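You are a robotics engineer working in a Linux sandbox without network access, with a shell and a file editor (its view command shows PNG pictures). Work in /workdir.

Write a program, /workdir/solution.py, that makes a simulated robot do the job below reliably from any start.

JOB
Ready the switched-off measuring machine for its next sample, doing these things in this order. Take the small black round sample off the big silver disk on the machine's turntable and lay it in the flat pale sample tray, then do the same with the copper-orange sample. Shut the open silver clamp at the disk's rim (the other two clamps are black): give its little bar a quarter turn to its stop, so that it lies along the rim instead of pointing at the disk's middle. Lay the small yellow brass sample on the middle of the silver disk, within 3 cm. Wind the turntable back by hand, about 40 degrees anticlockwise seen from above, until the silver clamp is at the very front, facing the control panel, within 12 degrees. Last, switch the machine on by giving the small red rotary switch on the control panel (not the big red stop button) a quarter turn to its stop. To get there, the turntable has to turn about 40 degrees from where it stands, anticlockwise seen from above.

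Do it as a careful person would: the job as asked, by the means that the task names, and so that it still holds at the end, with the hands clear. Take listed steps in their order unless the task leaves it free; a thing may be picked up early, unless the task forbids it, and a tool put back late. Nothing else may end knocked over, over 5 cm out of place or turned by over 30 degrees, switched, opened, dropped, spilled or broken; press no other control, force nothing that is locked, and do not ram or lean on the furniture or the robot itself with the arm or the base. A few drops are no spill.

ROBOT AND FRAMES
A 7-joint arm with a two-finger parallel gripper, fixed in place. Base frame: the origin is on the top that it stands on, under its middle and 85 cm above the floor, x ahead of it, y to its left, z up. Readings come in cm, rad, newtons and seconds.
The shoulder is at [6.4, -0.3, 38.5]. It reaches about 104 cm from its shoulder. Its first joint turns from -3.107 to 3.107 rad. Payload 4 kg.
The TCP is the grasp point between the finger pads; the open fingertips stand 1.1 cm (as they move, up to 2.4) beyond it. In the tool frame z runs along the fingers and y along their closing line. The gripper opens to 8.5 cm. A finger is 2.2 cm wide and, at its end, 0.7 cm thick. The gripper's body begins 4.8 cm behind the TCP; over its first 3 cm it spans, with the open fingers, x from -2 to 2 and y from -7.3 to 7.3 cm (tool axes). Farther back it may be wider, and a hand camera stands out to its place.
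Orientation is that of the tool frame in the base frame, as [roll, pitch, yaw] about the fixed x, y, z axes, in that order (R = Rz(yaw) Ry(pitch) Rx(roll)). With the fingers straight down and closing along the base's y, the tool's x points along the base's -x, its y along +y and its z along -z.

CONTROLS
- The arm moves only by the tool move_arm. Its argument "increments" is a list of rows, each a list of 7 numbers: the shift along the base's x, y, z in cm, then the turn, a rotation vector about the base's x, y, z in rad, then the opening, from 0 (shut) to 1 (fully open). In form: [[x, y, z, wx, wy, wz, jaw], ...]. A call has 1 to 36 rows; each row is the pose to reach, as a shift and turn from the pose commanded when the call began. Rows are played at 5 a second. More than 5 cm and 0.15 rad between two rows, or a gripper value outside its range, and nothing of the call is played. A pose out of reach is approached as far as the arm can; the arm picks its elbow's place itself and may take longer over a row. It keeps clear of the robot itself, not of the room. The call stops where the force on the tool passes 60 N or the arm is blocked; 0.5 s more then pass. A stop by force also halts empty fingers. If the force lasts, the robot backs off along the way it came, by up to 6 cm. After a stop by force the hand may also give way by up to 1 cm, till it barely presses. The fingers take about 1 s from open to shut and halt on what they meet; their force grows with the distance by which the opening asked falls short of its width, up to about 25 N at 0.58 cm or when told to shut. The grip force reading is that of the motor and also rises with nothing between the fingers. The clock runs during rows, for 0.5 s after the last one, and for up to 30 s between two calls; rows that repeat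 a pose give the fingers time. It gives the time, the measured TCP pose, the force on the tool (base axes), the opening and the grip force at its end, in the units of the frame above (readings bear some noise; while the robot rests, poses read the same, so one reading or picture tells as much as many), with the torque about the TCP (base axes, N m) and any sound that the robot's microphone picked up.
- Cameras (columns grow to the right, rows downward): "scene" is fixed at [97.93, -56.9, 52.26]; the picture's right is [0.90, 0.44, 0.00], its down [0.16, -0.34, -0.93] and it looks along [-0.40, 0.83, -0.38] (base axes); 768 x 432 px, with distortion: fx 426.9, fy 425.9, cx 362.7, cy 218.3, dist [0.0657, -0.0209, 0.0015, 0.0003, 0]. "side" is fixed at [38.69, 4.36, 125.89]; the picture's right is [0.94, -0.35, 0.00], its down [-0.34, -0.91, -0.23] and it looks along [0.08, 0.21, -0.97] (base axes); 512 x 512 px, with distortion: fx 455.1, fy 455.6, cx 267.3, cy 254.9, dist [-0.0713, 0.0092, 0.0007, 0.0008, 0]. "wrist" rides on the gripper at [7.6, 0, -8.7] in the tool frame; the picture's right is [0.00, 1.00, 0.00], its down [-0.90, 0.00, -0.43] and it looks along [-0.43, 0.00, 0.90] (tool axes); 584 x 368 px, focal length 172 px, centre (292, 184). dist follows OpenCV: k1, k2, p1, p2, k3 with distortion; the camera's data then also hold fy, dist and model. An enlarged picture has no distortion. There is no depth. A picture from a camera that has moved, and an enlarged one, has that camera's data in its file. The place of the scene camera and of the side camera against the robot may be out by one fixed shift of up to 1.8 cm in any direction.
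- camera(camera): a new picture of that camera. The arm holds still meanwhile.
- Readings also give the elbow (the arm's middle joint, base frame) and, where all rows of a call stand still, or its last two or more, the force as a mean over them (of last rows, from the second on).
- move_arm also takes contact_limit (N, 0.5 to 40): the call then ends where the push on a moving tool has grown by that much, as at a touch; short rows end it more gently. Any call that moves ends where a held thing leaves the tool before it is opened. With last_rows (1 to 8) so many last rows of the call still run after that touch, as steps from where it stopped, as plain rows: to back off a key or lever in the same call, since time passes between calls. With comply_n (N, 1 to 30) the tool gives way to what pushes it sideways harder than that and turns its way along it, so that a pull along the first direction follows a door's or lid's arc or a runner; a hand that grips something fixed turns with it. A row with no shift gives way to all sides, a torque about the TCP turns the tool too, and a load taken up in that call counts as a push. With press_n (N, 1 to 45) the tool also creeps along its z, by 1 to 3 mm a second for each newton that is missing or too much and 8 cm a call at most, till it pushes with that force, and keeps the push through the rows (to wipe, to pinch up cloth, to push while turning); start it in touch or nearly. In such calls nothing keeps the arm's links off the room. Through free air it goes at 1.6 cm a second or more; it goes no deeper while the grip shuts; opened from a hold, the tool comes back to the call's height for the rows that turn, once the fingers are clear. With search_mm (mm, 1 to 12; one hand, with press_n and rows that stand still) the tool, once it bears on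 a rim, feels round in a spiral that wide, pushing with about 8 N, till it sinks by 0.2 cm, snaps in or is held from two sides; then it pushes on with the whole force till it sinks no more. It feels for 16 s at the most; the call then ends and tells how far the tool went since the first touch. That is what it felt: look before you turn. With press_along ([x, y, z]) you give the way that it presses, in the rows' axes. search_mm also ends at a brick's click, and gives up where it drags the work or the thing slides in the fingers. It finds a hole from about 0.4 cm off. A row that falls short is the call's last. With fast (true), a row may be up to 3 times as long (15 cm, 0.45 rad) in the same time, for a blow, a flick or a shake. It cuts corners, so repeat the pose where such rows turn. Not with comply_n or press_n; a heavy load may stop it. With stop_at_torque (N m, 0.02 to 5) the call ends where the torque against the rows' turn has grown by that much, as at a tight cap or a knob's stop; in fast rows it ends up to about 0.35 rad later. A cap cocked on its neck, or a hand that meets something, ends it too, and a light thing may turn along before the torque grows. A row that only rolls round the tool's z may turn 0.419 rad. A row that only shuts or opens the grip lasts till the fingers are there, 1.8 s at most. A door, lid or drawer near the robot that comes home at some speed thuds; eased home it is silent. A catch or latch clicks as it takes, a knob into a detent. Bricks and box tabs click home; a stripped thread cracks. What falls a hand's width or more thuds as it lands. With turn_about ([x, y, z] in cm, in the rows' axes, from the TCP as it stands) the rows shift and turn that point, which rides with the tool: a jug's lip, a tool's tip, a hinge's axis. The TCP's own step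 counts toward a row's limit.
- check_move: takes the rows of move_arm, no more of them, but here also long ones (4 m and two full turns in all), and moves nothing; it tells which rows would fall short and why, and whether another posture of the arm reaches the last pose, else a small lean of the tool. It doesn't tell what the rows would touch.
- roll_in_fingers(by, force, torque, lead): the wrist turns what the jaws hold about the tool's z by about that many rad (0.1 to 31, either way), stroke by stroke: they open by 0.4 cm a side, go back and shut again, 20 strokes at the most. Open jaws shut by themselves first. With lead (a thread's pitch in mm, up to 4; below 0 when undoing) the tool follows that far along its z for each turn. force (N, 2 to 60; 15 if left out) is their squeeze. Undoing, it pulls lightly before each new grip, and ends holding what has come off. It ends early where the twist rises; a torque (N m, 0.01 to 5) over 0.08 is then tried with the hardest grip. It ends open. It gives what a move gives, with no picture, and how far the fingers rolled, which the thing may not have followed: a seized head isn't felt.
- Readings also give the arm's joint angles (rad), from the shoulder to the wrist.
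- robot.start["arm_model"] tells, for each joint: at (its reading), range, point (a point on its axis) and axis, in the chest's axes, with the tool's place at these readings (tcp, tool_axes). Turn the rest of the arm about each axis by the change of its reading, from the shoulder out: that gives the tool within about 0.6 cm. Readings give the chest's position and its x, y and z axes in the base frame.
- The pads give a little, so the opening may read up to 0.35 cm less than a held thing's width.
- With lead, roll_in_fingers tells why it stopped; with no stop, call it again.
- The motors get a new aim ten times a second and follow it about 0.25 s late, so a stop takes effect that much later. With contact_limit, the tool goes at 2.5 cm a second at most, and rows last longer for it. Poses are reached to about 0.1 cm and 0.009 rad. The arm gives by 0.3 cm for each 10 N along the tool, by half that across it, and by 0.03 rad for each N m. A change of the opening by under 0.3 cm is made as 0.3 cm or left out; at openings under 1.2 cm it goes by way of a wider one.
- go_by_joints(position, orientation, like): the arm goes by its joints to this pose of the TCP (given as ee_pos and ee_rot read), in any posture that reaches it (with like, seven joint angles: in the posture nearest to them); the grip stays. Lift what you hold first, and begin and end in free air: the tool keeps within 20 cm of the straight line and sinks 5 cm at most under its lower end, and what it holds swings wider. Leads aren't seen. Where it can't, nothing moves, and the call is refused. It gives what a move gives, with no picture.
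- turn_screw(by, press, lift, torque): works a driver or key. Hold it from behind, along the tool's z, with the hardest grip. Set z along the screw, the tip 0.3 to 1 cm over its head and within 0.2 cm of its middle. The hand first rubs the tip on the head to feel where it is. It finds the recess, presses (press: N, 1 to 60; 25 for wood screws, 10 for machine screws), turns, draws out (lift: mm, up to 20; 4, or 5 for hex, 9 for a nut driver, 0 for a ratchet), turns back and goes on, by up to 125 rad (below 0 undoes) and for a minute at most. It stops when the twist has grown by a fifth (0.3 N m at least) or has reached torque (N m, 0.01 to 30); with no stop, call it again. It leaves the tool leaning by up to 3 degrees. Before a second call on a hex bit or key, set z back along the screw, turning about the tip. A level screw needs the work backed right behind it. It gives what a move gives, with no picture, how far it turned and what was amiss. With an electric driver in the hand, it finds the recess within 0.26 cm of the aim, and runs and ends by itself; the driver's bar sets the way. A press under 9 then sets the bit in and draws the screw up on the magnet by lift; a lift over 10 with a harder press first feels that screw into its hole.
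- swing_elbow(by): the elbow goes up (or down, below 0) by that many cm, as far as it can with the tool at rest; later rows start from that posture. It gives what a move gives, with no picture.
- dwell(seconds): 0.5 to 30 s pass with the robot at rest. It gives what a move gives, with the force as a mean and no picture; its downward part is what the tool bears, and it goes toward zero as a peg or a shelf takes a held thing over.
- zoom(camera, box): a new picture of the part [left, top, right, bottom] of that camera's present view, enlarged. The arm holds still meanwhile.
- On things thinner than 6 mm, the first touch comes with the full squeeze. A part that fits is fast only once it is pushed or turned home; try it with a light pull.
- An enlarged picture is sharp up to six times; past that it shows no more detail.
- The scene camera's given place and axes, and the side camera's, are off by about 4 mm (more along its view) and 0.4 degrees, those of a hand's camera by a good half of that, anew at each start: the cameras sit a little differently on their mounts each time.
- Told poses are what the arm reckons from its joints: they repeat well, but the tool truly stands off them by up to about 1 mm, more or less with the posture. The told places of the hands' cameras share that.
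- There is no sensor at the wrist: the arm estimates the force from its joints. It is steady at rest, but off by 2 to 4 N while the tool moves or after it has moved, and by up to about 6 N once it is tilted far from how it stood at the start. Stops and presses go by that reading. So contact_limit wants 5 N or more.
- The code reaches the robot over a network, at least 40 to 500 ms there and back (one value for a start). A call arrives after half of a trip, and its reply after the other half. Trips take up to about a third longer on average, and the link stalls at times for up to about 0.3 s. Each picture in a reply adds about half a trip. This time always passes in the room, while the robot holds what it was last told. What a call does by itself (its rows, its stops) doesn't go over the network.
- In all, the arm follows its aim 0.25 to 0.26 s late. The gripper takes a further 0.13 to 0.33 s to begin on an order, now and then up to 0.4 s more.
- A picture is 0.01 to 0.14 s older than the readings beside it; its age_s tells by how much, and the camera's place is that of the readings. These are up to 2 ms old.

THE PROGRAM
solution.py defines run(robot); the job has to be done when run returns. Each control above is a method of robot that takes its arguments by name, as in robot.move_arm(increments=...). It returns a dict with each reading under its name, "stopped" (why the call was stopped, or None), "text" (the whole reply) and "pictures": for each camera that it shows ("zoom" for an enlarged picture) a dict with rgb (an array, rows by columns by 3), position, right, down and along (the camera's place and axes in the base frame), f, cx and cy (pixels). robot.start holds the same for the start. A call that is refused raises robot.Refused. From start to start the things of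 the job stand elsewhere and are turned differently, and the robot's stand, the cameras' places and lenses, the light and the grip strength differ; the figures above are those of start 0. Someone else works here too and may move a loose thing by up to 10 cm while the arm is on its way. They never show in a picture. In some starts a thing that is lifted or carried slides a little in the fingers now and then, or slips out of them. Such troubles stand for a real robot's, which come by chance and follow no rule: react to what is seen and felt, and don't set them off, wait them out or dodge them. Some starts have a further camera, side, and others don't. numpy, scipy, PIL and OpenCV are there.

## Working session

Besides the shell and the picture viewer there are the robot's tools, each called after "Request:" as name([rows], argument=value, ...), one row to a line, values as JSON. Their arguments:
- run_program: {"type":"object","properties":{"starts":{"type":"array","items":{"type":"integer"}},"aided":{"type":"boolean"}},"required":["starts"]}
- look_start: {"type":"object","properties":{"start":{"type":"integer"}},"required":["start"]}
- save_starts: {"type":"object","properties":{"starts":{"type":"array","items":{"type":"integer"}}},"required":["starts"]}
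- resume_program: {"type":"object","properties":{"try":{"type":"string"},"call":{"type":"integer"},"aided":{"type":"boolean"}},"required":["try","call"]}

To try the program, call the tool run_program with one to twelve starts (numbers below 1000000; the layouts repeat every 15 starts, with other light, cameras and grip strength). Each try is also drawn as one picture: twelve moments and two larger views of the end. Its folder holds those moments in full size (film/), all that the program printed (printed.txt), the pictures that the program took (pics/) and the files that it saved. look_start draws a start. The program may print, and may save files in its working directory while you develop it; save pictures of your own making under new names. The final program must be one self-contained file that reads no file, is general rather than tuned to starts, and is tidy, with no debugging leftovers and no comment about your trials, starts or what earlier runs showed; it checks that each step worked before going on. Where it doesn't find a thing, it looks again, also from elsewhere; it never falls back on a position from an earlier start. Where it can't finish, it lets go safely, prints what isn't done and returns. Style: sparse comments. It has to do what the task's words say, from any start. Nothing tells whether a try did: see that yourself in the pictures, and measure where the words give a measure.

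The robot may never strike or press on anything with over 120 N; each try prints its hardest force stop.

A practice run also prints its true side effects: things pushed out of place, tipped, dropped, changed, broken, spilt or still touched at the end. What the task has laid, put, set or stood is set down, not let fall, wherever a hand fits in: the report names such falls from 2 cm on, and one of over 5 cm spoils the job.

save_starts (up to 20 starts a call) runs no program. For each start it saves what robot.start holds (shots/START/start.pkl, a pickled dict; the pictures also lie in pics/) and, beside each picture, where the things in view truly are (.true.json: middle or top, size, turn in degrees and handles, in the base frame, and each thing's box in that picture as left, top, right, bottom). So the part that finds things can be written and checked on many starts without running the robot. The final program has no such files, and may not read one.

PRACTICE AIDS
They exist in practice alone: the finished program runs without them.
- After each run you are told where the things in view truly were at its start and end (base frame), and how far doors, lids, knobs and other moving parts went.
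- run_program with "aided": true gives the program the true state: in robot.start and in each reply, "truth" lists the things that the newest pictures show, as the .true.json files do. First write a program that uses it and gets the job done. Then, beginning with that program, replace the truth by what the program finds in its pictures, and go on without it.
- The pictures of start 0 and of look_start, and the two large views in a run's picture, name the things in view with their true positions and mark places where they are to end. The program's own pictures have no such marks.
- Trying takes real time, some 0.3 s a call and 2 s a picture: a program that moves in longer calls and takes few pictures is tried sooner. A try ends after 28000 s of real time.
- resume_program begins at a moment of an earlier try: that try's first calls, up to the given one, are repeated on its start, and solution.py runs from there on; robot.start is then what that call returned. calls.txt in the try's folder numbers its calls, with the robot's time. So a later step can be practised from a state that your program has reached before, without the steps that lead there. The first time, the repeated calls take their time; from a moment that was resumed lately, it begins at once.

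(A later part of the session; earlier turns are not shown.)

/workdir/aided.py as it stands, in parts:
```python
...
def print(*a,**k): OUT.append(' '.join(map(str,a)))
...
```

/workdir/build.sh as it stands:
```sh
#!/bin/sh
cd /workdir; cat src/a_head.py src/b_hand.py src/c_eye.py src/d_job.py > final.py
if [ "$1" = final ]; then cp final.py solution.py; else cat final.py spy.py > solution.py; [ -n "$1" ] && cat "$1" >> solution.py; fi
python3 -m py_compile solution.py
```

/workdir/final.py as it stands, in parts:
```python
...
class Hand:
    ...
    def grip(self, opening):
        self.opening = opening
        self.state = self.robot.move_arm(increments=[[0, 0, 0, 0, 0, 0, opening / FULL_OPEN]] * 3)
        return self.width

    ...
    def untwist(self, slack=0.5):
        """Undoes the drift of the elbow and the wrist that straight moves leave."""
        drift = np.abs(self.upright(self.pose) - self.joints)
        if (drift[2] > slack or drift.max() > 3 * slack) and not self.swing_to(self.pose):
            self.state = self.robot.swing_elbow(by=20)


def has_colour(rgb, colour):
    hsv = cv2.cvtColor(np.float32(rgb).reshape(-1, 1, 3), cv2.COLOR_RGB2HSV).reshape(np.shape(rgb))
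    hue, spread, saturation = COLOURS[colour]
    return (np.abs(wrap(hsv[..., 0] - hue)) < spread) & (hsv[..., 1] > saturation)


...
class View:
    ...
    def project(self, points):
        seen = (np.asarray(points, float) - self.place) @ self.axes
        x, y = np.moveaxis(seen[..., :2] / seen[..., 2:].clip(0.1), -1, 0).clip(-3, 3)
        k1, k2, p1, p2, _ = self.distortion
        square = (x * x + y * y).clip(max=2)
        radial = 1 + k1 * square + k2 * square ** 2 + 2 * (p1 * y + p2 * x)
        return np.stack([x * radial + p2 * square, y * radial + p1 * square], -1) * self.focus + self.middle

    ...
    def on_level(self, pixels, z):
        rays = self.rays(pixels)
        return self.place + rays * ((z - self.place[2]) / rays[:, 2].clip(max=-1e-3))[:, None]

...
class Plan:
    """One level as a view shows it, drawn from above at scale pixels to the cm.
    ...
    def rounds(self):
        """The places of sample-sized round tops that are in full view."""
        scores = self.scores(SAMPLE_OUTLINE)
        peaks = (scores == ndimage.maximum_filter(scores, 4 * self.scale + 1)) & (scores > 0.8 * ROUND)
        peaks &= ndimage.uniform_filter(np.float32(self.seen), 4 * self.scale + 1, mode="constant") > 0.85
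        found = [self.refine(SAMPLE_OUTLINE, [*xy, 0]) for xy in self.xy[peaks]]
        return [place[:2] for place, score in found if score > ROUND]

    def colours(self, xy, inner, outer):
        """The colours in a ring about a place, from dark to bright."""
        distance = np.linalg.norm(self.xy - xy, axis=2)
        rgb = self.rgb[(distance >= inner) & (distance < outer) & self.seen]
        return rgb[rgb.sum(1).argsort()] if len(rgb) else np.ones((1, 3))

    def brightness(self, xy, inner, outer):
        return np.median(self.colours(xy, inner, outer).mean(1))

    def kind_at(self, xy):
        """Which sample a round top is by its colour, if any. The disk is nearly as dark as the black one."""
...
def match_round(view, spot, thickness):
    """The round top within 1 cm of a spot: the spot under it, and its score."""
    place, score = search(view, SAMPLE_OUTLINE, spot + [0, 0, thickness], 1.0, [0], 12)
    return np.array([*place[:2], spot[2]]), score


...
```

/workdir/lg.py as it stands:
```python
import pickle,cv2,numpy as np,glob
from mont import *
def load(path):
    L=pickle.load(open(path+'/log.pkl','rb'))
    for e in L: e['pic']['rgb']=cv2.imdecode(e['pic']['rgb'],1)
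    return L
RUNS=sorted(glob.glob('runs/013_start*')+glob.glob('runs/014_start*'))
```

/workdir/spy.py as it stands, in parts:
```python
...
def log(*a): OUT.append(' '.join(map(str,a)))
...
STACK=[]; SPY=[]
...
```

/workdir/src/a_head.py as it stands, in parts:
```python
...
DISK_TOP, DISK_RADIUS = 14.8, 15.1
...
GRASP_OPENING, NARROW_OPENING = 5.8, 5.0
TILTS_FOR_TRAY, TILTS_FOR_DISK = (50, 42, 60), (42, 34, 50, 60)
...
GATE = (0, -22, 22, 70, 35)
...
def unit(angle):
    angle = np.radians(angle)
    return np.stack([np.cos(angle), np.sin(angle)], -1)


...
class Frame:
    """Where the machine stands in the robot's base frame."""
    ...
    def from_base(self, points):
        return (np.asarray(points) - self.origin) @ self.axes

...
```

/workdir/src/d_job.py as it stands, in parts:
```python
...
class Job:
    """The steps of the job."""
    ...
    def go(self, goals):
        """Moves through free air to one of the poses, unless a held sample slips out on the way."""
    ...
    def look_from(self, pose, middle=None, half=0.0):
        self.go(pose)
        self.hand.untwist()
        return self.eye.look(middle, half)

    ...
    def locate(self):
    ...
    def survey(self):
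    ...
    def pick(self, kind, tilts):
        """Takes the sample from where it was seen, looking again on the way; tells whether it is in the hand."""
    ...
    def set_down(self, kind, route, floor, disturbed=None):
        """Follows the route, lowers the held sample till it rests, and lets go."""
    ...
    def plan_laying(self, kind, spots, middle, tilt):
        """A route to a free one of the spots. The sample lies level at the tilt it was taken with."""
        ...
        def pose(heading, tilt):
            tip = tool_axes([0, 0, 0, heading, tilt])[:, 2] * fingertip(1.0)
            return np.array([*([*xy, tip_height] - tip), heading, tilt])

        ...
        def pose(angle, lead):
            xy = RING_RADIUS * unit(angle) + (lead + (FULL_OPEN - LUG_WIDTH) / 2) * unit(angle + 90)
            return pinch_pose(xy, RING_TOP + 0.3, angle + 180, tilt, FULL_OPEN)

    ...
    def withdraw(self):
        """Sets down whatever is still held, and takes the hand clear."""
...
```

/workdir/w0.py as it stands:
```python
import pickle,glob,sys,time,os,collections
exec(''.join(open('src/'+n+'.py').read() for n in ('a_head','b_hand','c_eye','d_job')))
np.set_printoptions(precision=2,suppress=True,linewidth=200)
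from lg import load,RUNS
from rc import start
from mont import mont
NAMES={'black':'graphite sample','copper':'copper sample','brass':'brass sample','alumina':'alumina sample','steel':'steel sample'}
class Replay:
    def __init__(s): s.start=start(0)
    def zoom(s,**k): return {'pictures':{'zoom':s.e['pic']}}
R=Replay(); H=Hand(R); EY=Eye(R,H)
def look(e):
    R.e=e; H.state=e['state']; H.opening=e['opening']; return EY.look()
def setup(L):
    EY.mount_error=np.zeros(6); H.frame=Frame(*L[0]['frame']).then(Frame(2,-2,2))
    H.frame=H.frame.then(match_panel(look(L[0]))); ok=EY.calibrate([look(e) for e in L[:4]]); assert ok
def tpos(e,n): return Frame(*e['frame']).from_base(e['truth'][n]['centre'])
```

```bash
cd /workdir && tail -22 runs/020_start56/log.txt | cut -c1-200; cat mont.py; cat > w14.py <<'EOF'
from w0 import *
L=pickle.load(open('runs/020_start56/log.pkl','rb'))
def dec(e):
    p=dict(e['pic']); p['rgb']=cv2.imdecode(p['rgb'],1); return dict(e,pic=p)
ims=[]
for e in L:
    if e['tag']=='find_sample' and e['n']>31 and e['n']<40:
        e=dec(e); H.frame=Frame(*e['frame']); EY.mount_error=e['err']; v=look(e)
        P=Plan(v,np.array([0,0,0]),17,16.2,12)
        sp,sc=match_round(v,np.array([4.4,8.2,14.8]),1.4); P2=Plan(v,np.array([0,0,0]),21,16.0,10)
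        print(e['n'],sp,sc,P2.kind_at(sp[:2]),P2.brightness(sp[:2],0,1.6),P2.brightness(sp[:2],3,4.4),P2.colours(sp[:2],0,1.6)[[0,100,400,700]].round(0).tolist(),P2.rounds())
        ims.append(np.uint8(255*(P.rgb[::-1]/255).clip(0,1)**.5))
cv2.imwrite('/tmp/a.png',np.hstack(ims[:3])[...,::-1])
EOF
python3 w14.py
```

```text
 sightings -> () #16 t=30.3 (0.9s)
 find_clamp -> ([-11.14 -11.98],90.58) #18 t=36.0 (2.3s)
  sightings -> ((1.35,copper,[-11.31  -2.48  14.8 ]),(1.22,black,[-0.12 -0.03 14.8 ])) #22 t=45.5 (0.3s)
 find_sample copper [ 0.   0.  14.8] -> [-11.31  -2.48  14.8 ] #22 t=45.5 (3.5s)
survey -> None #22 t=45.5 (12.5s)
  sightings -> ((1.38,black,[-0.2  -0.08 14.8 ]),(1.37,copper,[-11.35  -2.52  14.8 ])) #25 t=48.6 (0.2s)
 find_sample black [ 0.   0.  14.8] -> [-0.2  -0.08 14.8 ] #25 t=48.6 (1.6s)
  plan_pinch -> [-0.15 -1.08 17.23 93.01 50.  ] #25 t=48.6 (0.1s)
    round [-0.23  0.08 14.8 ] 0.57
    round [-0.49  0.29 14.8 ] 0.29
 pick black -> False #30 t=57.1 (3.6s)
  sightings -> ((1.30,copper,[-11.37  -2.48  14.8 ])) #33 t=60.2 (0.2s)
  sightings -> ((1.70,copper,[-11.35  -2.47  14.8 ]),(0.42,black,[ 3.76  6.55 14.8 ])) #36 t=68.8 (0.2s)
  sightings -> ((1.60,copper,[-11.33  -2.48  14.8 ])) #39 t=75.7 (0.2s)
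  sightings -> () #41 t=78.0 (0.5s)
  sightings -> ((1.81,brass,[ 18.32 -49.33   0.  ])) #44 t=84.7 (0.8s)
  sightings -> () #46 t=88.0 (0.5s)
  sightings -> () #48 t=90.7 (0.4s)
  sightings -> () #50 t=93.6 (0.4s)
  sightings -> ((1.91,brass,[ 18.19 -49.33   0.  ])) #53 t=101.2 (1.0s)
withdraw -> None #54 t=104.2 (0.8s)
frame [36.95 60.17 -0.1 ] [-0.09  0.19  0.07  0.06 -0.04  0.1 ] strangers [array([ 6.16, -3.02,  0.25]), array([3.06, 3.19, 0.25])] samples {'brass': array([ 18.19, -49.33,   0.  ]), 'copper': array([
import cv2,numpy as np,glob,sys,pickle
def g(i,gam=0.6): return np.clip(255*(i/255.)**gam,0,255).astype(np.uint8)
def mont(ims,n,out,gam=0.6,labels=None):
    H=max(i.shape[0] for i in ims);W=max(i.shape[1] for i in ims)
    o=np.zeros((H*((len(ims)+n-1)//n),W*n,3),np.uint8)
    for k,i in enumerate(ims):
        i=np.ascontiguousarray(g(i,gam)); cv2.putText(i,str(labels[k] if labels else k),(5,18),0,0.6,(255,255,0),1)
        o[k//n*H:k//n*H+i.shape[0],k%n*W:k%n*W+i.shape[1]]=i
    cv2.imwrite(out,o[...,::-1])
if __name__=='__main__':
    P=pickle.load(open(sys.argv[1],'rb')); a,b,n=map(int,sys.argv[2:5])
    mont([p['rgb'] for p in P[a:b]],n,sys.argv[5],labels=list(range(a,b)))
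33 [ 4.21  8.16 14.8 ] 0.7275584060709733 black 21.626062 40.99249 [[9.0, 14.0, 19.0], [12.0, 17.0, 22.0], [17.0, 22.0, 26.0], [21.0, 26.0, 30.0]] [array([-18.3, -11.9]), array([-0.29, -5.49]), array([-11.24,  -2.61]), array([-19.14,   3.74]), array([4.25, 8.39])]Traceback (most recent call last):
  File "/workdir/w14.py", line 11, in <module>
    print(e['n'],sp,sc,P2.kind_at(sp[:2]),P2.brightness(sp[:2],0,1.6),P2.brightness(sp[:2],3,4.4),P2.colours(sp[:2],0,1.6)[[0,100,400,700]].round(0).tolist(),P2.rounds())
                                                                                                  ~~~~~~~~~~~~~~~~~~~~~~~~^^^^^^^^^^^^^^^^^
IndexError: index 700 is out of bounds for axis 0 with size 422
```

View /tmp/a.png

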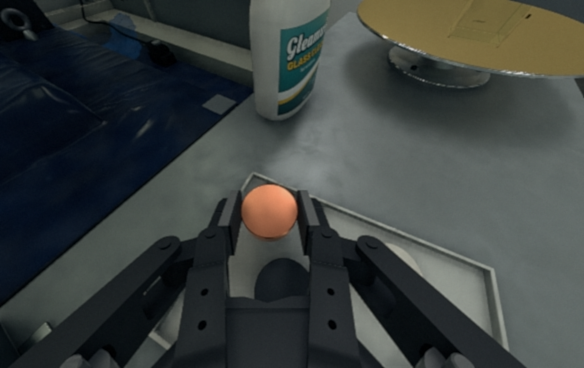

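```bash
cd /workdir && sed -i 's/\[\[0,100,400,700\]\]/[[0,100,400,-70]]/' w14.py && sed -i 's/^        ims.append(np.uint8/        print([(xy,P2.kind_at(xy),P2.colours(xy,0,1.6).sum(1)[[50,130,-80]],P2.brightness(xy,3,4.4)) for xy in P2.rounds() if np.linalg.norm(xy-[4.2,8.2])<3])\n&/' w14.py && python3 w14.py
```

```text
33 [ 4.21  8.16 14.8 ] 0.7275584060709733 black 21.626062 40.99249 [[9.0, 14.0, 19.0], [12.0, 17.0, 22.0], [17.0, 22.0, 26.0], [23.0, 25.0, 31.0]] [array([-18.3, -11.9]), array([-0.29, -5.49]), array([-11.24,  -2.61]), array([-19.14,   3.74]), array([4.25, 8.39])]
[(array([4.25, 8.39]), None, array([44.76, 48.47, 76.16], dtype=float32), np.float32(40.93383))]
36 [ 4.24  8.37 14.8 ] 0.3480831880269032 black 27.377129 42.910084 [[17.0, 22.0, 28.0], [21.0, 26.0, 31.0], [25.0, 29.0, 33.0], [24.0, 28.0, 33.0]] [array([-2.31, -7.06]), array([-11.3 ,  -2.64]), array([3.82, 6.84])]
[(array([3.82, 6.84]), 'black', array([ 69.98,  78.22, 110.15], dtype=float32), np.float32(43.45689))]
39 [ 4.23  8.12 14.8 ] 0.7081027473770943 black 23.456654 94.98484 [[10.0, 15.0, 19.0], [14.0, 19.0, 23.0], [19.0, 23.0, 28.0], [24.0, 28.0, 33.0]] [array([ 1.86, -7.12]), array([-11.18,  -2.66]), array([-17.86,   2.86]), array([4.24, 8.45])]
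[(array([4.24, 8.45]), None, array([49.03, 53.24, 81.22], dtype=float32), np.float32(94.413666))]
```

View /tmp/a.png

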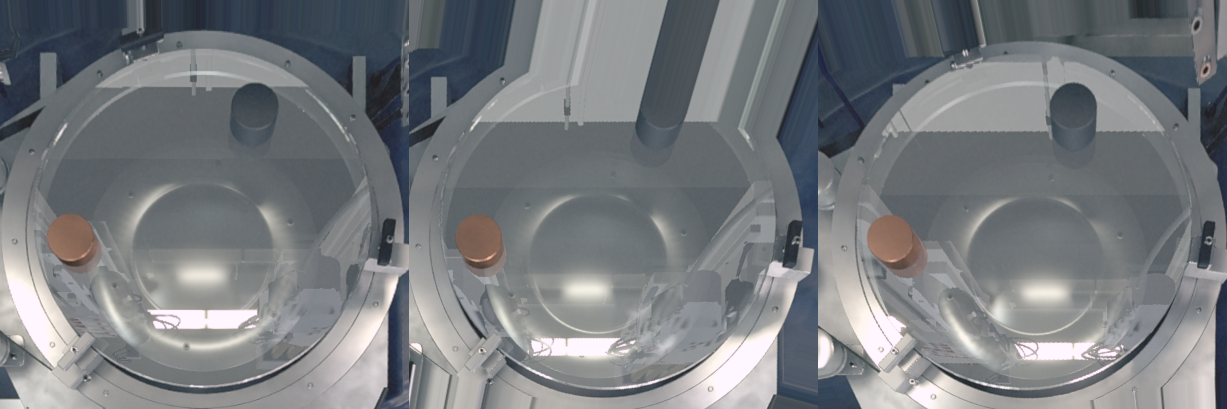

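```bash
cd /workdir && cat > collect.py <<'EOF'
XV=[(0,-20,27,90,35),(-5,-21,24,75,48),(5,-21,24,100,45),(0,-15,22,90,52),(0,-25,27,90,45)]
def _run(robot):
    job=Job(robot); job.locate(); job.survey(); sc=job.scene; h=job.hand
    rng=np.random.default_rng(int(os.getcwd().split('start')[-1]))
    def true(n): return np.array([*h.frame.from_base(robot.T[n]['centre'])[:2],14.8])
    for k in range(7):
        h.grip(GRASP_OPENING)
        STACK.append('collect')
        for v in XV:
            try: job.look_from(v,(0,0,15),17)
            except Failure: log('BLOCKED',v)
        STACK.pop()
        job.go(XV[0]); h.untwist()
        sc.samples['black']=true('graphite sample'); sc.samples['copper']=true('copper sample'); log('TRUE',sc.samples['black'])
        if k==6: break
        if not job.pick('black',TILTS_FOR_TRAY): continue
        del sc.samples['black']; tilt=h.pose[4]
        job.go(GATE); h.untwist()
        for _ in range(30):
            p=np.array([*(rng.uniform(5,11.5)*unit(rng.uniform(-40,220) if k%3 else rng.uniform(0,360))),14.8])
            try: route=job.plan_laying('black',p[None],p,tilt); break
            except Failure: pass
        if h.loaded: job.set_down('black',route,DISK_TOP)
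    job.withdraw()
EOF
./build.sh collect.py
```

```text
(no output)
```

Request:
run_program(starts=[56,48,52,53,58,59], aided=true)

```text
start 56: the program ran to its end; ended at 653 s after 223 calls; force stops 0; side effects: none; picture: runs/021_start56/film.png
truly, at the start (base frame, cm): graphite sample middle [36.8, 60.0, 15.5], turned 0.0 degrees; sample tray middle [75.9, 9.7, 0.5], turned 97.0 degrees; copper sample middle [25.6, 57.6, 15.3], turned -50.0 degrees; front disk clamp middle [25.9, 48.1, 15.2], turned to 90.0 degrees (shut 0.0, open 90.0); brass sample middle [55.1, 10.7, 0.6], turned -49.0 degrees; middle of the circular disk top [36.8, 60.0, 14.8], turned -40.0 degrees; turntable middle [36.8, 60.0, 11.2], turned to -40.0 degrees (shut 0.0, open 360.0); mains switch middle [14.5, 25.7, 4.0], turned to 0.0 degrees (shut 0.0, open 90.0); home key middle [43.5, 16.8, 3.5], slid to -0.0 (shut 0.0, open 0.2); zero key middle [48.5, 16.8, 3.5], slid to -0.0 (shut 0.0, open 0.2); jog right key middle [37.2, 17.2, 3.5], slid to -0.0 (shut 0.0, open 0.2); measure key middle [53.5, 16.8, 3.5], slid to -0.0 (shut 0.0, open 0.2); jog down key middle [33.6, 15.4, 3.5], slid to -0.0 (shut 0.0, open 0.2); jog up key middle [33.6, 19.3, 3.5], slid to -0.0 (shut 0.0, open 0.2); scan key middle [58.5, 16.8, 3.5], slid to -0.0 (shut 0.0, open 0.2); jog left key middle [30.0, 17.2, 3.5], slid to -0.0 (shut 0.0, open 0.2)
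truly, at the end (base frame, cm): graphite sample middle [41.8, 59.6, 15.5], turned -49.0 degrees; sample tray middle [75.9, 9.7, 0.5], turned 97.0 degrees; copper sample middle [25.6, 57.6, 15.3], turned -50.0 degrees; front disk clamp middle [25.9, 48.1, 15.2], turned to 90.0 degrees (shut 0.0, open 90.0); brass sample middle [55.1, 10.7, 0.6], turned -49.0 degrees; middle of the circular disk top [36.8, 60.0, 14.8], turned -40.0 degrees; turntable middle [36.8, 60.0, 11.2], turned to -40.0 degrees (shut 0.0, open 360.0); mains switch middle [14.5, 25.7, 4.0], turned to 0.0 degrees (shut 0.0, open 90.0); jog right key middle [37.2, 17.2, 3.5], slid to -0.0 (shut 0.0, open 0.2); jog down key middle [33.6, 15.4, 3.5], slid to -0.0 (shut 0.0, open 0.2); jog up key middle [33.6, 19.3, 3.5], slid to -0.0 (shut 0.0, open 0.2); home key middle [43.5, 16.8, 3.5], slid to -0.0 (shut 0.0, open 0.2); jog left key middle [30.0, 17.2, 3.5], slid to -0.0 (shut 0.0, open 0.2); zero key middle [48.5, 16.8, 3.5], slid to -0.0 (shut 0.0, open 0.2); speed dial middle [23.8, 18.7, 4.0], turned to 60.0 degrees (shut 0.0, open 120.0); measure key middle [53.5, 16.8, 3.5], slid to -0.0 (shut 0.0, open 0.2)
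truly, parts that move: front disk clamp turns from 0 (shut) to 90 (open) degrees: 90 at the start, 90 to 90 on the way, 90 at the end; turntable turns from 0 (shut) to 360 (open) degrees: -40 at the start, -40 to -40 on the way, -40 at the end; mains switch turns from 0 (shut) to 90 (open) degrees: 0 at the start, 0 to 0 on the way, 0 at the end; home key slides from 0 (shut) to 2 (open) mm: -0 at the start, -0 to -0 on the way, -0 at the end; zero key slides from 0 (shut) to 2 (open) mm: -0 at the start, -0 to -0 on the way, -0 at the end; jog right key slides from 0 (shut) to 2 (open) mm: -0 at the start, -0 to -0 on the way, -0 at the end; measure key slides from 0 (shut) to 2 (open) mm: -0 at the start, -0 to -0 on the way, -0 at the end; jog down key slides from 0 (shut) to 2 (open) mm: -0 at the start, -0 to -0 on the way, -0 at the end

start 48: the program ran to its end; ended at 559 s after 219 calls; force stops 0; side effects: none; picture: runs/021_start48/film.png
truly, at the start (base frame, cm): graphite sample middle [41.8, 60.0, 15.5], turned 0.0 degrees; sample tray middle [80.4, 20.3, 0.5], turned -113.0 degrees; copper sample middle [36.6, 68.2, 15.3], turned 100.0 degrees; front disk clamp middle [30.9, 48.1, 15.2], turned to 90.0 degrees (shut 0.0, open 90.0); brass sample middle [67.3, -4.0, 0.6], turned 161.0 degrees; middle of the circular disk top [41.8, 60.0, 14.8], turned -40.0 degrees; turntable middle [41.8, 60.0, 11.2], turned to -40.0 degrees (shut 0.0, open 360.0); mains switch middle [19.5, 25.7, 4.0], turned to 0.0 degrees (shut 0.0, open 90.0); black sensor lead middle [50.0, 58.0, 38.5]; black filter lead middle [50.6, 59.2, 39.1]; black trigger lead middle [25.5, 63.0, 59.9]; sensor drum middle [56.0, 59.7, 29.1], turned to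 0.0 degrees (shut 0.0, open 10.0)
truly, at the end (base frame, cm): graphite sample middle [45.6, 65.0, 15.5], turned 17.0 degrees; sample tray middle [80.4, 20.3, 0.5], turned -113.0 degrees; copper sample middle [36.6, 68.2, 15.3], turned 100.0 degrees; front disk clamp middle [30.9, 48.1, 15.2], turned to 90.0 degrees (shut 0.0, open 90.0); brass sample middle [67.3, -4.0, 0.6], turned 161.0 degrees; middle of the circular disk top [41.8, 60.0, 14.8], turned -40.0 degrees; turntable middle [41.8, 60.0, 11.2], turned to -40.0 degrees (shut 0.0, open 360.0); mains switch middle [19.5, 25.7, 4.0], turned to 0.0 degrees (shut 0.0, open 90.0); jog right key middle [42.2, 17.2, 3.5], slid to -0.0 (shut 0.0, open 0.2); jog down key middle [38.6, 15.4, 3.5], slid to -0.0 (shut 0.0, open 0.2); jog up key middle [38.6, 19.3, 3.5], slid to -0.0 (shut 0.0, open 0.2); jog left key middle [35.0, 17.2, 3.5], slid to -0.0 (shut 0.0, open 0.2); home key middle [48.5, 16.8, 3.5], slid to -0.0 (shut 0.0, open 0.2); zero key middle [53.5, 16.8, 3.5], slid to -0.0 (shut 0.0, open 0.2); speed dial middle [28.8, 18.7, 4.0], turned to 60.0 degrees (shut 0.0, open 120.0); measure key middle [58.5, 16.8, 3.5], slid to -0.0 (shut 0.0, open 0.2)
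truly, parts that move: front disk clamp turns from 0 (shut) to 90 (open) degrees: 90 at the start, 90 to 90 on the way, 90 at the end; turntable turns from 0 (shut) to 360 (open) degrees: -40 at the start, -40 to -40 on the way, -40 at the end; mains switch turns from 0 (shut) to 90 (open) degrees: 0 at the start, 0 to 0 on the way, 0 at the end; sensor drum turns from 0 (shut) to 10 (open) degrees: 0 at the start, 0 to 0 on the way, 0 at the end; jog right key slides from 0 (shut) to 2 (open) mm: -0 at the start, -0 to -0 on the way, -0 at the end; jog down key slides from 0 (shut) to 2 (open) mm: -0 at the start, -0 to -0 on the way, -0 at the end; jog up key slides from 0 (shut) to 2 (open) mm: -0 at the start, -0 to -0 on the way, -0 at the end; home key slides from 0 (shut) to 2 (open) mm: -0 at the start, -0 to -0 on the way, -0 at the end

start 52: the program ran to its end; ended at 647 s after 219 calls; force stops 0; side effects: none; picture: runs/021_start52/film.png
truly, at the start (base frame, cm): graphite sample middle [36.8, 60.0, 15.5], turned 0.0 degrees; sample tray middle [64.6, 0.0, 0.5], turned 105.0 degrees; copper sample middle [34.7, 69.9, 15.3], turned 114.0 degrees; front disk clamp middle [25.9, 48.1, 15.2], turned to 90.0 degrees (shut 0.0, open 90.0); brass sample middle [81.1, 0.8, 0.6], turned -119.0 degrees; middle of the circular disk top [36.8, 60.0, 14.8], turned -40.0 degrees; turntable middle [36.8, 60.0, 11.2], turned to -40.0 degrees (shut 0.0, open 360.0); mains switch middle [14.5, 25.7, 4.0], turned to 0.0 degrees (shut 0.0, open 90.0); black sensor lead middle [45.0, 58.0, 38.5]; black filter lead middle [45.6, 59.2, 39.1]; sensor drum middle [51.0, 59.7, 29.1], turned to 0.0 degrees (shut 0.0, open 10.0); jog up key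 middle [33.6, 19.3, 3.5], slid to -0.0 (shut 0.0, open 0.2); jog right key middle [37.2, 17.2, 3.5], slid to -0.0 (shut 0.0, open 0.2); home key middle [43.5, 16.8, 3.5], slid to -0.0 (shut 0.0, open 0.2); jog down key middle [33.6, 15.4, 3.5], slid to -0.0 (shut 0.0, open 0.2); jog left key middle [30.0, 17.2, 3.5], slid to -0.0 (shut 0.0, open 0.2)
truly, at the end (base frame, cm): graphite sample middle [42.5, 58.7, 15.5], turned -77.0 degrees; sample tray middle [64.6, 0.0, 0.5], turned 105.0 degrees; copper sample middle [34.7, 69.9, 15.3], turned 114.0 degrees; front disk clamp middle [25.9, 48.1, 15.2], turned to 90.0 degrees (shut 0.0, open 90.0); brass sample middle [81.1, 0.8, 0.6], turned -119.0 degrees; middle of the circular disk top [36.8, 60.0, 14.8], turned -40.0 degrees; turntable middle [36.8, 60.0, 11.2], turned to -40.0 degrees (shut 0.0, open 360.0); mains switch middle [14.5, 25.7, 4.0], turned to 0.0 degrees (shut 0.0, open 90.0); jog right key middle [37.2, 17.2, 3.5], slid to -0.0 (shut 0.0, open 0.2); jog down key middle [33.6, 15.4, 3.5], slid to -0.0 (shut 0.0, open 0.2); jog up key middle [33.6, 19.3, 3.5], slid to -0.0 (shut 0.0, open 0.2); home key middle [43.5, 16.8, 3.5], slid to -0.0 (shut 0.0, open 0.2); jog left key middle [30.0, 17.2, 3.5], slid to -0.0 (shut 0.0, open 0.2); zero key middle [48.5, 16.8, 3.5], slid to -0.0 (shut 0.0, open 0.2); speed dial middle [23.8, 18.7, 4.0], turned to 60.0 degrees (shut 0.0, open 120.0); measure key middle [53.5, 16.8, 3.5], slid to -0.0 (shut 0.0, open 0.2)
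truly, parts that move: front disk clamp turns from 0 (shut) to 90 (open) degrees: 90 at the start, 90 to 90 on the way, 90 at the end; turntable turns from 0 (shut) to 360 (open) degrees: -40 at the start, -40 to -40 on the way, -40 at the end; mains switch turns from 0 (shut) to 90 (open) degrees: 0 at the start, 0 to 0 on the way, 0 at the end; sensor drum turns from 0 (shut) to 10 (open) degrees: 0 at the start, 0 to 0 on the way, 0 at the end; jog up key slides from 0 (shut) to 2 (open) mm: -0 at the start, -0 to -0 on the way, -0 at the end; jog right key slides from 0 (shut) to 2 (open) mm: -0 at the start, -0 to -0 on the way, -0 at the end; home key slides from 0 (shut) to 2 (open) mm: -0 at the start, -0 to -0 on the way, -0 at the end; jog down key slides from 0 (shut) to 2 (open) mm: -0 at the start, -0 to -0 on the way, -0 at the end

start 53: the program ran to its end; ended at 565 s after 225 calls; force stops 0; side effects: none; picture: runs/021_start53/film.png
truly, at the start (base frame, cm): graphite sample middle [41.8, 60.0, 15.5], turned 0.0 degrees; sample tray middle [86.8, 8.0, 0.5], turned -83.0 degrees; copper sample middle [35.3, 54.6, 15.3], turned -51.0 degrees; front disk clamp middle [30.9, 48.1, 15.2], turned to 90.0 degrees (shut 0.0, open 90.0); brass sample middle [68.2, -3.9, 0.6], turned 52.0 degrees; middle of the circular disk top [41.8, 60.0, 14.8], turned -40.0 degrees; turntable middle [41.8, 60.0, 11.2], turned to -40.0 degrees (shut 0.0, open 360.0); mains switch middle [19.5, 25.7, 4.0], turned to 0.0 degrees (shut 0.0, open 90.0); arm head middle [22.0, 65.3, 44.2], slid to 0.0 (shut 0.0, open 7.2); black trigger lead middle [25.5, 63.0, 59.9]; blue air hose middle [-1.4, 49.7, 19.7]; red air hose middle [-2.3, 51.9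, 20.0]; grey probe lead middle [24.9, 64.1, 63.9]; grey shutter lead middle [24.8, 65.4, 63.2]; arm carriage middle [11.0, 75.3, 49.8], slid to 0.0 (shut 0.0, open 13.8); white probe cable middle [-2.4, 56.5, 17.6]
truly, at the end (base frame, cm): graphite sample middle [37.0, 67.3, 15.5], turned 27.0 degrees; sample tray middle [86.8, 8.0, 0.5], turned -83.0 degrees; copper sample middle [35.3, 54.6, 15.3], turned -51.0 degrees; front disk clamp middle [30.9, 48.1, 15.2], turned to 90.0 degrees (shut 0.0, open 90.0); brass sample middle [68.2, -3.9, 0.6], turned 52.0 degrees; middle of the circular disk top [41.8, 60.0, 14.8], turned -40.0 degrees; turntable middle [41.8, 60.0, 11.2], turned to -40.0 degrees (shut 0.0, open 360.0); mains switch middle [19.5, 25.7, 4.0], turned to 0.0 degrees (shut 0.0, open 90.0); jog right key middle [42.2, 17.2, 3.5], slid to -0.0 (shut 0.0, open 0.2); jog down key middle [38.6, 15.4, 3.5], slid to -0.0 (shut 0.0, open 0.2); jog up key middle [38.6, 19.3, 3.5], slid to -0.0 (shut 0.0, open 0.2); home key middle [48.5, 16.8, 3.5], slid to -0.0 (shut 0.0, open 0.2); jog left key middle [35.0, 17.2, 3.5], slid to -0.0 (shut 0.0, open 0.2); zero key middle [53.5, 16.8, 3.5], slid to -0.0 (shut 0.0, open 0.2); speed dial middle [28.8, 18.7, 4.0], turned to 60.0 degrees (shut 0.0, open 120.0); measure key middle [58.5, 16.8, 3.5], slid to -0.0 (shut 0.0, open 0.2)
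truly, parts that move: front disk clamp turns from 0 (shut) to 90 (open) degrees: 90 at the start, 90 to 90 on the way, 90 at the end; turntable turns from 0 (shut) to 360 (open) degrees: -40 at the start, -40 to -40 on the way, -40 at the end; mains switch turns from 0 (shut) to 90 (open) degrees: 0 at the start, 0 to 0 on the way, 0 at the end; arm head slides from 0 (shut) to 72 (open) mm: 0 at the start, 0 to 0 on the way, 0 at the end; arm carriage slides from 0 (shut) to 138 (open) mm: 0 at the start, 0 to 0 on the way, 0 at the end; jog right key slides from 0 (shut) to 2 (open) mm: -0 at the start, -0 to -0 on the way, -0 at the end; jog down key slides from 0 (shut) to 2 (open) mm: -0 at the start, -0 to -0 on the way, -0 at the end; jog up key slides from 0 (shut) to 2 (open) mm: -0 at the start, -0 to -0 on the way, -0 at the end

start 58: the program ran to its end; ended at 614 s after 218 calls; force stops 0; side effects: none; picture: runs/021_start58/film.png
truly, at the start (base frame, cm): graphite sample middle [60.0, -36.8, 15.5], turned -90.0 degrees; sample tray middle [8.5, -88.9, 0.5], turned 120.0 degrees; copper sample middle [68.0, -34.9, 15.3], turned -65.0 degrees; front disk clamp middle [48.1, -25.9, 15.2], turned to 90.0 degrees (shut 0.0, open 90.0); brass sample middle [3.0, -44.2, 0.6], turned -139.0 degrees; middle of the circular disk top [60.0, -36.8, 14.8], turned -130.0 degrees; turntable middle [60.0, -36.8, 11.2], turned to -40.0 degrees (shut 0.0, open 360.0); mains switch middle [25.7, -14.5, 4.0], turned to 0.0 degrees (shut 0.0, open 90.0); black sensor lead middle [58.0, -45.0, 38.5]; black filter lead middle [59.2, -45.6, 39.1]; black trigger lead middle [63.0, -20.5, 59.9]
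truly, at the end (base frame, cm): graphite sample middle [57.1, -28.9, 15.5], turned -102.0 degrees; sample tray middle [8.5, -88.9, 0.5], turned 120.0 degrees; copper sample middle [68.0, -34.9, 15.3], turned -65.0 degrees; front disk clamp middle [48.1, -25.9, 15.2], turned to 90.0 degrees (shut 0.0, open 90.0); brass sample middle [3.0, -44.2, 0.6], turned -139.0 degrees; middle of the circular disk top [60.0, -36.8, 14.8], turned -130.0 degrees; turntable middle [60.0, -36.8, 11.2], turned to -40.0 degrees (shut 0.0, open 360.0); mains switch middle [25.7, -14.5, 4.0], turned to 0.0 degrees (shut 0.0, open 90.0); jog right key middle [17.2, -37.2, 3.5], slid to -0.0 (shut 0.0, open 0.2); jog down key middle [15.4, -33.6, 3.5], slid to -0.0 (shut 0.0, open 0.2); jog up key middle [19.3, -33.6, 3.5], slid to -0.0 (shut 0.0, open 0.2); home key middle [16.8, -43.5, 3.5], slid to -0.0 (shut 0.0, open 0.2); jog left key middle [17.2, -30.0, 3.5], slid to -0.0 (shut 0.0, open 0.2); zero key middle [16.8, -48.5, 3.5], slid to -0.0 (shut 0.0, open 0.2); speed dial middle [18.7, -23.8, 4.0], turned to 60.0 degrees (shut 0.0, open 120.0); measure key middle [16.8, -53.5, 3.5], slid to -0.0 (shut 0.0, open 0.2)
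truly, parts that move: front disk clamp turns from 0 (shut) to 90 (open) degrees: 90 at the start, 90 to 90 on the way, 90 at the end; turntable turns from 0 (shut) to 360 (open) degrees: -40 at the start, -40 to -40 on the way, -40 at the end; mains switch turns from 0 (shut) to 90 (open) degrees: 0 at the start, 0 to 0 on the way, 0 at the end; jog right key slides from 0 (shut) to 2 (open) mm: -0 at the start, -0 to -0 on the way, -0 at the end; jog down key slides from 0 (shut) to 2 (open) mm: -0 at the start, -0 to -0 on the way, -0 at the end; jog up key slides from 0 (shut) to 2 (open) mm: -0 at the start, -0 to -0 on the way, -0 at the end; home key slides from 0 (shut) to 2 (open) mm: -0 at the start, -0 to -0 on the way, -0 at the end; jog left key slides from 0 (shut) to 2 (open) mm: -0 at the start, -0 to -0 on the way, -0 at the end

start 59: the program ran to its end; ended at 575 s after 229 calls; force stops 0; side effects: none; picture: runs/021_start59/film.png
truly, at the start (base frame, cm): graphite sample middle [72.0, 12.9, 15.5], turned -45.0 degrees; sample tray middle [72.7, -43.3, 0.5], turned -45.0 degrees; copper sample middle [65.6, 19.4, 15.3], turned -157.0 degrees; front disk clamp middle [55.8, 12.2, 15.2], turned to 90.0 degrees (shut 0.0, open 90.0); brass sample middle [55.0, -64.5, 0.6], turned 178.0 degrees; middle of the circular disk top [72.0, 12.9, 14.8], turned -85.0 degrees; turntable middle [72.0, 12.9, 11.2], turned to -40.0 degrees (shut 0.0, open 360.0); mains switch middle [32.0, 4.4, 4.0], turned to 0.0 degrees (shut 0.0, open 90.0); black trigger lead middle [62.5, 26.5, 59.9]; black sensor lead middle [76.3, 5.7, 38.5]; arm head middle [61.7, 30.6, 44.2], slid to 0.0 (shut 0.0, open 7.2); black filter lead middle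 [77.7, 6.1, 39.1]; grey probe lead middle [62.9, 27.7, 63.9]; grey shutter lead middle [63.7, 28.7, 63.2]; sensor drum middle [81.8, 2.6, 29.1], turned to 0.0 degrees (shut 0.0, open 10.0); second belt pulley middle [48.9, 21.5, 11.3], turned to 358.1 degrees (shut 0.0, open 360.0)
truly, at the end (base frame, cm): graphite sample middle [71.0, 20.4, 15.5], turned -11.0 degrees; sample tray middle [72.7, -43.3, 0.5], turned -45.0 degrees; copper sample middle [65.6, 19.4, 15.3], turned -157.0 degrees; front disk clamp middle [55.8, 12.2, 15.2], turned to 90.0 degrees (shut 0.0, open 90.0); brass sample middle [55.0, -64.5, 0.6], turned 178.0 degrees; middle of the circular disk top [72.0, 12.9, 14.8], turned -85.0 degrees; turntable middle [72.0, 12.9, 11.2], turned to -40.0 degrees (shut 0.0, open 360.0); mains switch middle [32.0, 4.4, 4.0], turned to 0.0 degrees (shut 0.0, open 90.0); jog right key middle [42.0, -17.7, 3.5], slid to -0.0 (shut 0.0, open 0.2); jog down key middle [38.2, -16.4, 3.5], slid to -0.0 (shut 0.0, open 0.2); jog up key middle [40.9, -13.6, 3.5], slid to -0.0 (shut 0.0, open 0.2); home key middle [46.2, -22.4, 3.5], slid to -0.0 (shut 0.0, open 0.2); jog left key middle [36.9, -12.6, 3.5], slid to -0.0 (shut 0.0, open 0.2); zero key middle [49.7, -26.0, 3.5], slid to -0.0 (shut 0.0, open 0.2); speed dial middle [33.6, -7.1, 4.0], turned to 60.0 degrees (shut 0.0, open 120.0); measure key middle [53.2, -29.5, 3.5], slid to -0.0 (shut 0.0, open 0.2)
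truly, parts that move: front disk clamp turns from 0 (shut) to 90 (open) degrees: 90 at the start, 90 to 90 on the way, 90 at the end; turntable turns from 0 (shut) to 360 (open) degrees: -40 at the start, -40 to -40 on the way, -40 at the end; mains switch turns from 0 (shut) to 90 (open) degrees: 0 at the start, 0 to 0 on the way, 0 at the end; arm head slides from 0 (shut) to 72 (open) mm: 0 at the start, 0 to 0 on the way, 0 at the end; sensor drum turns from 0 (shut) to 10 (open) degrees: 0 at the start, 0 to 0 on the way, 0 at the end; second belt pulley turns from 0 (shut) to 360 (open) degrees: 358.1 at the start, 358.1 to 358.1 on the way, 358.1 at the end; jog right key slides from 0 (shut) to 2 (open) mm: -0 at the start, -0 to -0 on the way, -0 at the end; jog down key slides from 0 (shut) to 2 (open) mm: -0 at the start, -0 to -0 on the way, -0 at the end
```

```bash
cd /workdir && for d in runs/021*; do echo "== $d"; grep -E "STOP|SOUND|Trace|BLOCK|TRUE|round|pick" $d/log.txt | sed 's/move_arm stopped in row//; s/the force on the tool changed by as much as was asked; the commanded po/touch/; s/#.*//' | tr -s ' ' | tr '\n' ' ' | sed 's/TRUE/\nTRUE/g; s/ 14.8 *\]/]/g' | cut -c1-230; echo; done
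```

```text
== runs/021_start48

TRUE [ 0.08 0.]  round [-0.08 -0.04] 0.59  round [-0.29 -0.92] 0.23 pick black -> False  
TRUE [ 6.68 -4.3]  round [ 6.56 -4.36] 0.61  round [ 6.58 -4.34] 0.77 pick black -> True   STOP 71 18: touch [-8.19 -1.65 17.42] 3.9 175.4 
TRUE [-9.22 -0.6]  round [-9.33 -0.72] 0.61  round [-9.35 -0.69] 0.52 pick black -> True   STOP 101 12: touch [ 8.82 1.38 16.99] 3.9 255.7 
TRUE [ 9.68 2.6]  round [ 9.54 2.5] 0.61  round [ 9.59 2.57] 0.65 pick black -> True   STOP 132 12: touch [ 4.38 1.71 17.02] 3.9 338.9 
TRUE [ 4.98 3.1]  round [ 4.82 3.03] 0.59  round [ 4.82 3.03] 0.69 pick black -> True   STOP 163 8: touchs [ 3.83 5.62 17.01] 3.9 421.4 
TRUE [ 4.38 7.]  round [ 4.21 6.94] 0.67  round [ 4.2 6.98] 0.61 pick black -> True   STOP 194 13: touch [ 3.33 3.5 16.99] 3.9 502.9 
TRUE [ 3.88 5.] 

== runs/021_start52

TRUE [-0.08 -0.09]  round [-0.03 -0.] 0.65  round [-0.02 -0.05] 0.75  STOP 45 9: the held thing left the tool; the commanded pose is now the measured one [ 0.3 -7.08 23.19] 0.44 118.7 pick black -> False  
TRUE [ 0.73 -6.39]  round [ 0.85 -6.37] 0.64  round [ 0.86 -6.33] 0.70 pick black -> True   STOP 73 20: touch [ 6.23 -6.14 17.23] 3.91 203.9 
TRUE [ 6.63 -5.29]  round [ 6.6 -5.22] 0.66  round [ 6.63 -5.24] 0.73 pick black -> True   STOP 103 19: touch [-6.98 -5.48 17.24] 3.91 299.2 
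TRUE [-7.27 -4.5]  round [-7.21 -4.38] 0.63  round [-7.2 -4.38] 0.78 pick black -> True   STOP 133 9: touchs [ 7.08 -0.5 17.34] 3.91 391.1 
TRUE [ 7.52 0.62]  round [ 7.55 0.66] 0.54  round [ 7.58 0.7] 0.63 pick black -> True   STOP 164 18: touch [-5.5 -4.2 17.38] 3.88 487.3 
TRUE [-5.87 -2.9]  round [-5.78 -2.83] 0.62  round [-5.79 -2.83] 0.82 pick black -> True   STOP 195 11: touch [ 5.1 -2.81 17.51] 3.84 581.5 
TRUE [ 5.62 -1.39] 

== runs/021_start53

TRUE [-0.16 0.08]  round [-0.18 0.03] 0.63  round [-0.18 -0.03] 0.76 pick black -> True   STOP 50 21: touch [-0.51 -5.89 17.22] 3.92 118.3 
TRUE [-1.05 -4.92]  round [-1.09 -4.97] 0.72  round [-1.1 -4.95] 0.80 pick black -> True   STOP 80 13: touch [-3.55 2.89 17.12] 3.92 195.8 
TRUE [-3.88 4.07]  round [-3.87 3.99] 0.72  round [-3.89 4.08] 0.65 pick black -> True   STOP 110 13: touch [-7. 5.62 17.11] 3.92 277.3 
TRUE [-7.88 6.66]  round [-7.88 6.57] 0.77  round [-7.93 6.7] 0.62 pick black -> True   STOP 140 20: touch [ 1.64 -12.72 17.02] 3.95 356.4 
TRUE [ 1.27 -11.32]  round [ 1.29 -11.43] 0.67  round [ 1.3 -11.39] 0.71 pick black -> True   STOP 170 8: touchs [ 4.87 3.03 17.13] 3.92 430.5 
TRUE [ 5.32 4.29]  round [ 5.34 4.22] 0.70  round [ 5.36 4.27] 0.63 pick black -> True   STOP 201 8: touchs [-4.53 5.98 17. ] 3.92 510.6 
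TRUE [-4.98 7.37] 

== runs/021_start56

TRUE [-0.09 -0.13]  round [-0.15 0.08] 0.57  round [-0.12 0.03] 0.69 pick black -> True   STOP 50 13: touch [ 8.96 -0.13 17.08] 3.96 130.9 
TRUE [ 9.61 0.78]  round [ 9.57 0.9] 0.62  round [ 9.62 0.95] 0.60 pick black -> True   STOP 81 12: touch [-8.7 4.97 17.4 ] 3.77 225.8 
TRUE [-9.99 6.37]  round [-10.07 6.54] 0.63  round [-10.07 6.63] 0.58 pick black -> True   STOP 112 13: touch [ 7.26 1.94 17.13] 3.92 315.8 
TRUE [ 7.91 2.98]  round [ 7.89 3.1] 0.64  round [ 7.9 3.15] 0.61 pick black -> True   STOP 143 8: touchs [-5.2 5.61 17.02] 3.92 409.1 
TRUE [-5.69 6.77]  round [-5.71 6.98] 0.79  round [-5.72 6.96] 0.58 pick black -> True   STOP 174 5: touchs [ 6.86 3.09 17.45] 3.89 503.9 
TRUE [ 7.71 4.08]  round [ 7.66 4.08] 0.75  round [ 7.76 4.24] 0.60  STOP 200 9: the held thing left the tool; the commanded pose is now the measured one [ 2.76 -4.11 18.57] 2.77 586.6 pick black -> False  
TRUE [ 4.91 -0.52] 

== runs/021_start58

TRUE [ 0.05 -0.14]  round [ 0.06 0.02] 0.56  round [ 0.09 -0.07] 0.80 pick black -> True   STOP 50 20: touch [ 4.97 -5.75 17.3 ] 3.96 137.8 
TRUE [ 5.05 -5.04]  round [ 5. -4.89] 0.61  round [ 4.54 -4.84] 0.24 pick black -> False  
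TRUE [-4.15 -4.03]  round [-4.17 -3.98] 0.65  round [-4.16 -3.98] 0.82 pick black -> True   STOP 101 8: touchs [ 5.77 0.85 17.29] 3.91 279.6 
TRUE [ 6.35 1.45]  round [ 6.42 1.71] 0.65  round [ 6.39 1.6] 0.75 pick black -> True   STOP 132 8: touchs [ 6.08 6.97 17.05] 3.91 372.0 
TRUE [ 6.46 8.15]  round [ 6.58 8.28] 0.70  round [ 6.56 8.25] 0.60 pick black -> True   STOP 163 20: touch [ 6.3 -1.66 17.09] 3.91 463.7 
TRUE [ 6.85 -0.55]  round [ 6.9 -0.46] 0.63  round [ 6.93 -0.44] 0.55 pick black -> True   STOP 194 20: touch [-7.32 -4.23 17.06] 3.96 554.0 
TRUE [-7.85 -3.03] 

== runs/021_start59

TRUE [-0.19 0.04]  round [-0.12 0.03] 0.55  round [-0.11 -0.06] 0.80 pick black -> True   STOP 50 20: touch [ 4.14 -8.8 17.24] 3.92 125.5 
TRUE [ 4.13 -7.67]  round [ 4.21 -7.74] 0.58  round [ 4.2 -7.77] 0.70 pick black -> True   STOP 80 8: touchs [ 2.64 3.98 17.23] 3.92 202.3 
TRUE [ 3.21 4.99]  round [ 3.25 4.96] 0.61  round [ 3.18 4.94] 0.57 pick black -> True   STOP 111 12: touch [ 5.59 -0.53 17.17] 3.92 284.0 
TRUE [ 6.32 0.33]  round [ 6.4 0.34] 0.57  round [ 6.38 0.26] 0.72 pick black -> True   STOP 142 12: touch [ 4.52 -1.71 17.27] 3.92 366.0 
TRUE [ 5.05 -0.81]  round [ 5.06 -0.84] 0.66  round [ 5.05 -0.89] 0.75 pick black -> True   STOP 173 20: touch [-4.7 -3.11 17.28] 3.92 441.0 
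TRUE [-5.21 -2.15]  round [-5.16 -2.28] 0.61  round [-5.16 -2.31] 0.83 pick black -> True   STOP 203 11: touch [-5.91 3.32 17.35] 3.92 522.9 
TRUE [-6.2 4.64] 
```

```bash
cd /workdir && cat > w15.py <<'EOF'
from w0 import *
from multiprocessing import Pool
def dec(e):
    p=dict(e['pic']); p['rgb']=cv2.imdecode(p['rgb'],1); return dict(e,pic=p)
def one(f):
    L=pickle.load(open(f,'rb')); out=[]; k=0
    for e in L:
        pose=Frame(*e['frame']).from_base(e['state']['ee_pos'])
        if e['tag'] in('collect','find_sample') and pose[1]>-27:
            e=dec(e); H.frame=Frame(*e['frame']); EY.mount_error=e['err']; v=look(e)
            t=tpos(e,'graphite sample'); vi=k%5 if e['tag']=='collect' else -1; k+=e['tag']=='collect'
            P=Plan(v,np.array([0,0,0]),21,16.0,10); got=False
            for xy in P.rounds():
                if np.linalg.norm(xy)>21: continue
                top=v.on_level(v.project([*xy,16.]),16.2)[0]; sp,sc=match_round(v,np.array([*top[:2],14.8]),1.4)
                d=np.linalg.norm(P.xy-xy,axis=2); m=(d<1.6)&P.seen; b=P.rgb[m].mean(1); A=np.column_stack([P.xy[m]-xy,np.ones(m.sum())])
                res=b-A@np.linalg.lstsq(A,b,rcond=None)[0]
                c=P.colours(xy,0,1.6); u=np.median(c[:len(c)//3+1],axis=0)
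                if has_colour(u,'copper') or has_colour(u,'brass'): continue
                miss=np.linalg.norm(sp[:2]-t[:2]); pos=miss<.6 and t[2]>14; got|=pos
                out.append((f[5:16],e['n'],vi,int(pos),*xy,miss,sc,np.median(b)/P.brightness(xy,3,4.4),c[len(c)*9//10].sum()/u.sum(),res.std()/np.median(b),u[0]/u[2],np.median(b)))
            if not got and t[2]>14 and e['tag']=='collect':
                sp,sc=match_round(v,np.array([*t[:2],14.8]),1.4); out.append((f[5:16],e['n'],vi,-1,*t[:2],0,sc,0,0,0,0,0))
    return out
with Pool(2) as Pl: D=sum(Pl.map(one,sorted(glob.glob('runs/021*/log.pkl')+glob.glob('runs/01[789]*/log.pkl')+glob.glob('runs/020*/log.pkl'))),[])
pickle.dump(D,open('d15.pkl','wb'))
EOF
time python3 w15.py; cat > w16.py <<'EOF'
import pickle,numpy as np
np.set_printoptions(precision=2,suppress=True,linewidth=200)
D=pickle.load(open('d15.pkl','rb')); A=np.array([d[1:] for d in D],float)
names='n vi pos x y miss sc dark plain res rb b'.split(); C={n:A[:,i] for i,n in enumerate(names)}
P=C['pos']==1; N=C['pos']==0; r=np.hypot(C['x'],C['y'])
print('pos',P.sum(),'neg',N.sum(),'missed',(C['pos']==-1).sum())
for n in 'sc dark plain res rb b'.split(): print(n,'pos',np.percentile(C[n][P],[0,2,10,50,90,98,100]),'neg',np.percentile(C[n][N],[0,2,10,50,90,98,100]))
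for vi in range(5): m=P&(C['vi']==vi); print('view',vi,m.sum(),np.percentile(C['sc'][m],[0,10,50]),'missed',[(A[i,3:5].round(0).tolist(),round(A[i,6],2)) for i in np.where((C['pos']==-1)&(C['vi']==vi))[0]])
print('neg that pass dark/rb with sc>.38')
for i in np.where(N&(C['dark']<1.0)&(C['rb']<1.05)&(C['sc']>.38)&(C['res']<.2))[0]: print(D[i][0],A[i])
EOF
python3 w16.py
```

```text
pos 260 neg 588 missed 4
sc pos [0.39 0.47 0.51 0.64 0.72 0.76 0.8 ] neg [0.24 0.26 0.3  0.4  0.61 0.64 0.68]
dark pos [0.23 0.29 0.49 0.67 0.75 0.8  0.83] neg [0.27 0.32 0.98 1.14 2.35 2.71 3.8 ]
plain pos [1.04 1.05 1.05 1.11 1.24 1.41 1.57] neg [1.02 1.22 1.29 1.7  2.19 2.76 3.56]
res pos [0.02 0.02 0.02 0.03 0.05 0.06 0.1 ] neg [0.01 0.1  0.17 0.25 0.29 0.41 0.52]
rb pos [0.57 0.59 0.67 0.76 0.83 0.85 0.89] neg [0.36 0.41 0.82 0.91 1.07 1.09 1.13]
b pos [15.6  18.14 22.49 27.38 33.71 36.94 39.79] neg [ 10.51  13.82  42.66  52.61 140.79 160.2  213.93]
view 0 40 [0.39 0.51 0.63] missed [([6.0, 0.0], np.float64(0.4)), ([-6.0, 5.0], np.float64(0.47))]
view 1 41 [0.47 0.53 0.66] missed [([6.0, 0.0], np.float64(0.39))]
view 2 42 [0.47 0.51 0.63] missed []
view 3 41 [0.4  0.49 0.59] missed [([-9.0, -1.0], np.float64(0.34))]
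view 4 42 [0.47 0.51 0.64] missed []
neg that pass dark/rb with sc>.38
020_start50 [22.   -1.    0.   -0.24  0.35  0.7   0.6   0.66  1.07  0.03  0.74 25.34]
020_start50 [25.   -1.    0.   -0.16  0.25  0.72  0.61  0.66  1.07  0.03  0.75 25.82]
020_start56 [36.   -1.    0.    3.82  6.84  1.56  0.43  0.66  1.41  0.12  0.68 28.6 ]
021_start59 [117.     0.     0.     6.17  -0.44   0.92   0.39   0.77   1.21   0.1    0.74  27.14]
021_start59 [208.     0.     0.    -5.9    3.62   1.22   0.42   0.83   1.37   0.12   0.62  28.46]
real	0m51.624s
user	1m31.273s
sys	0m1.821s
```

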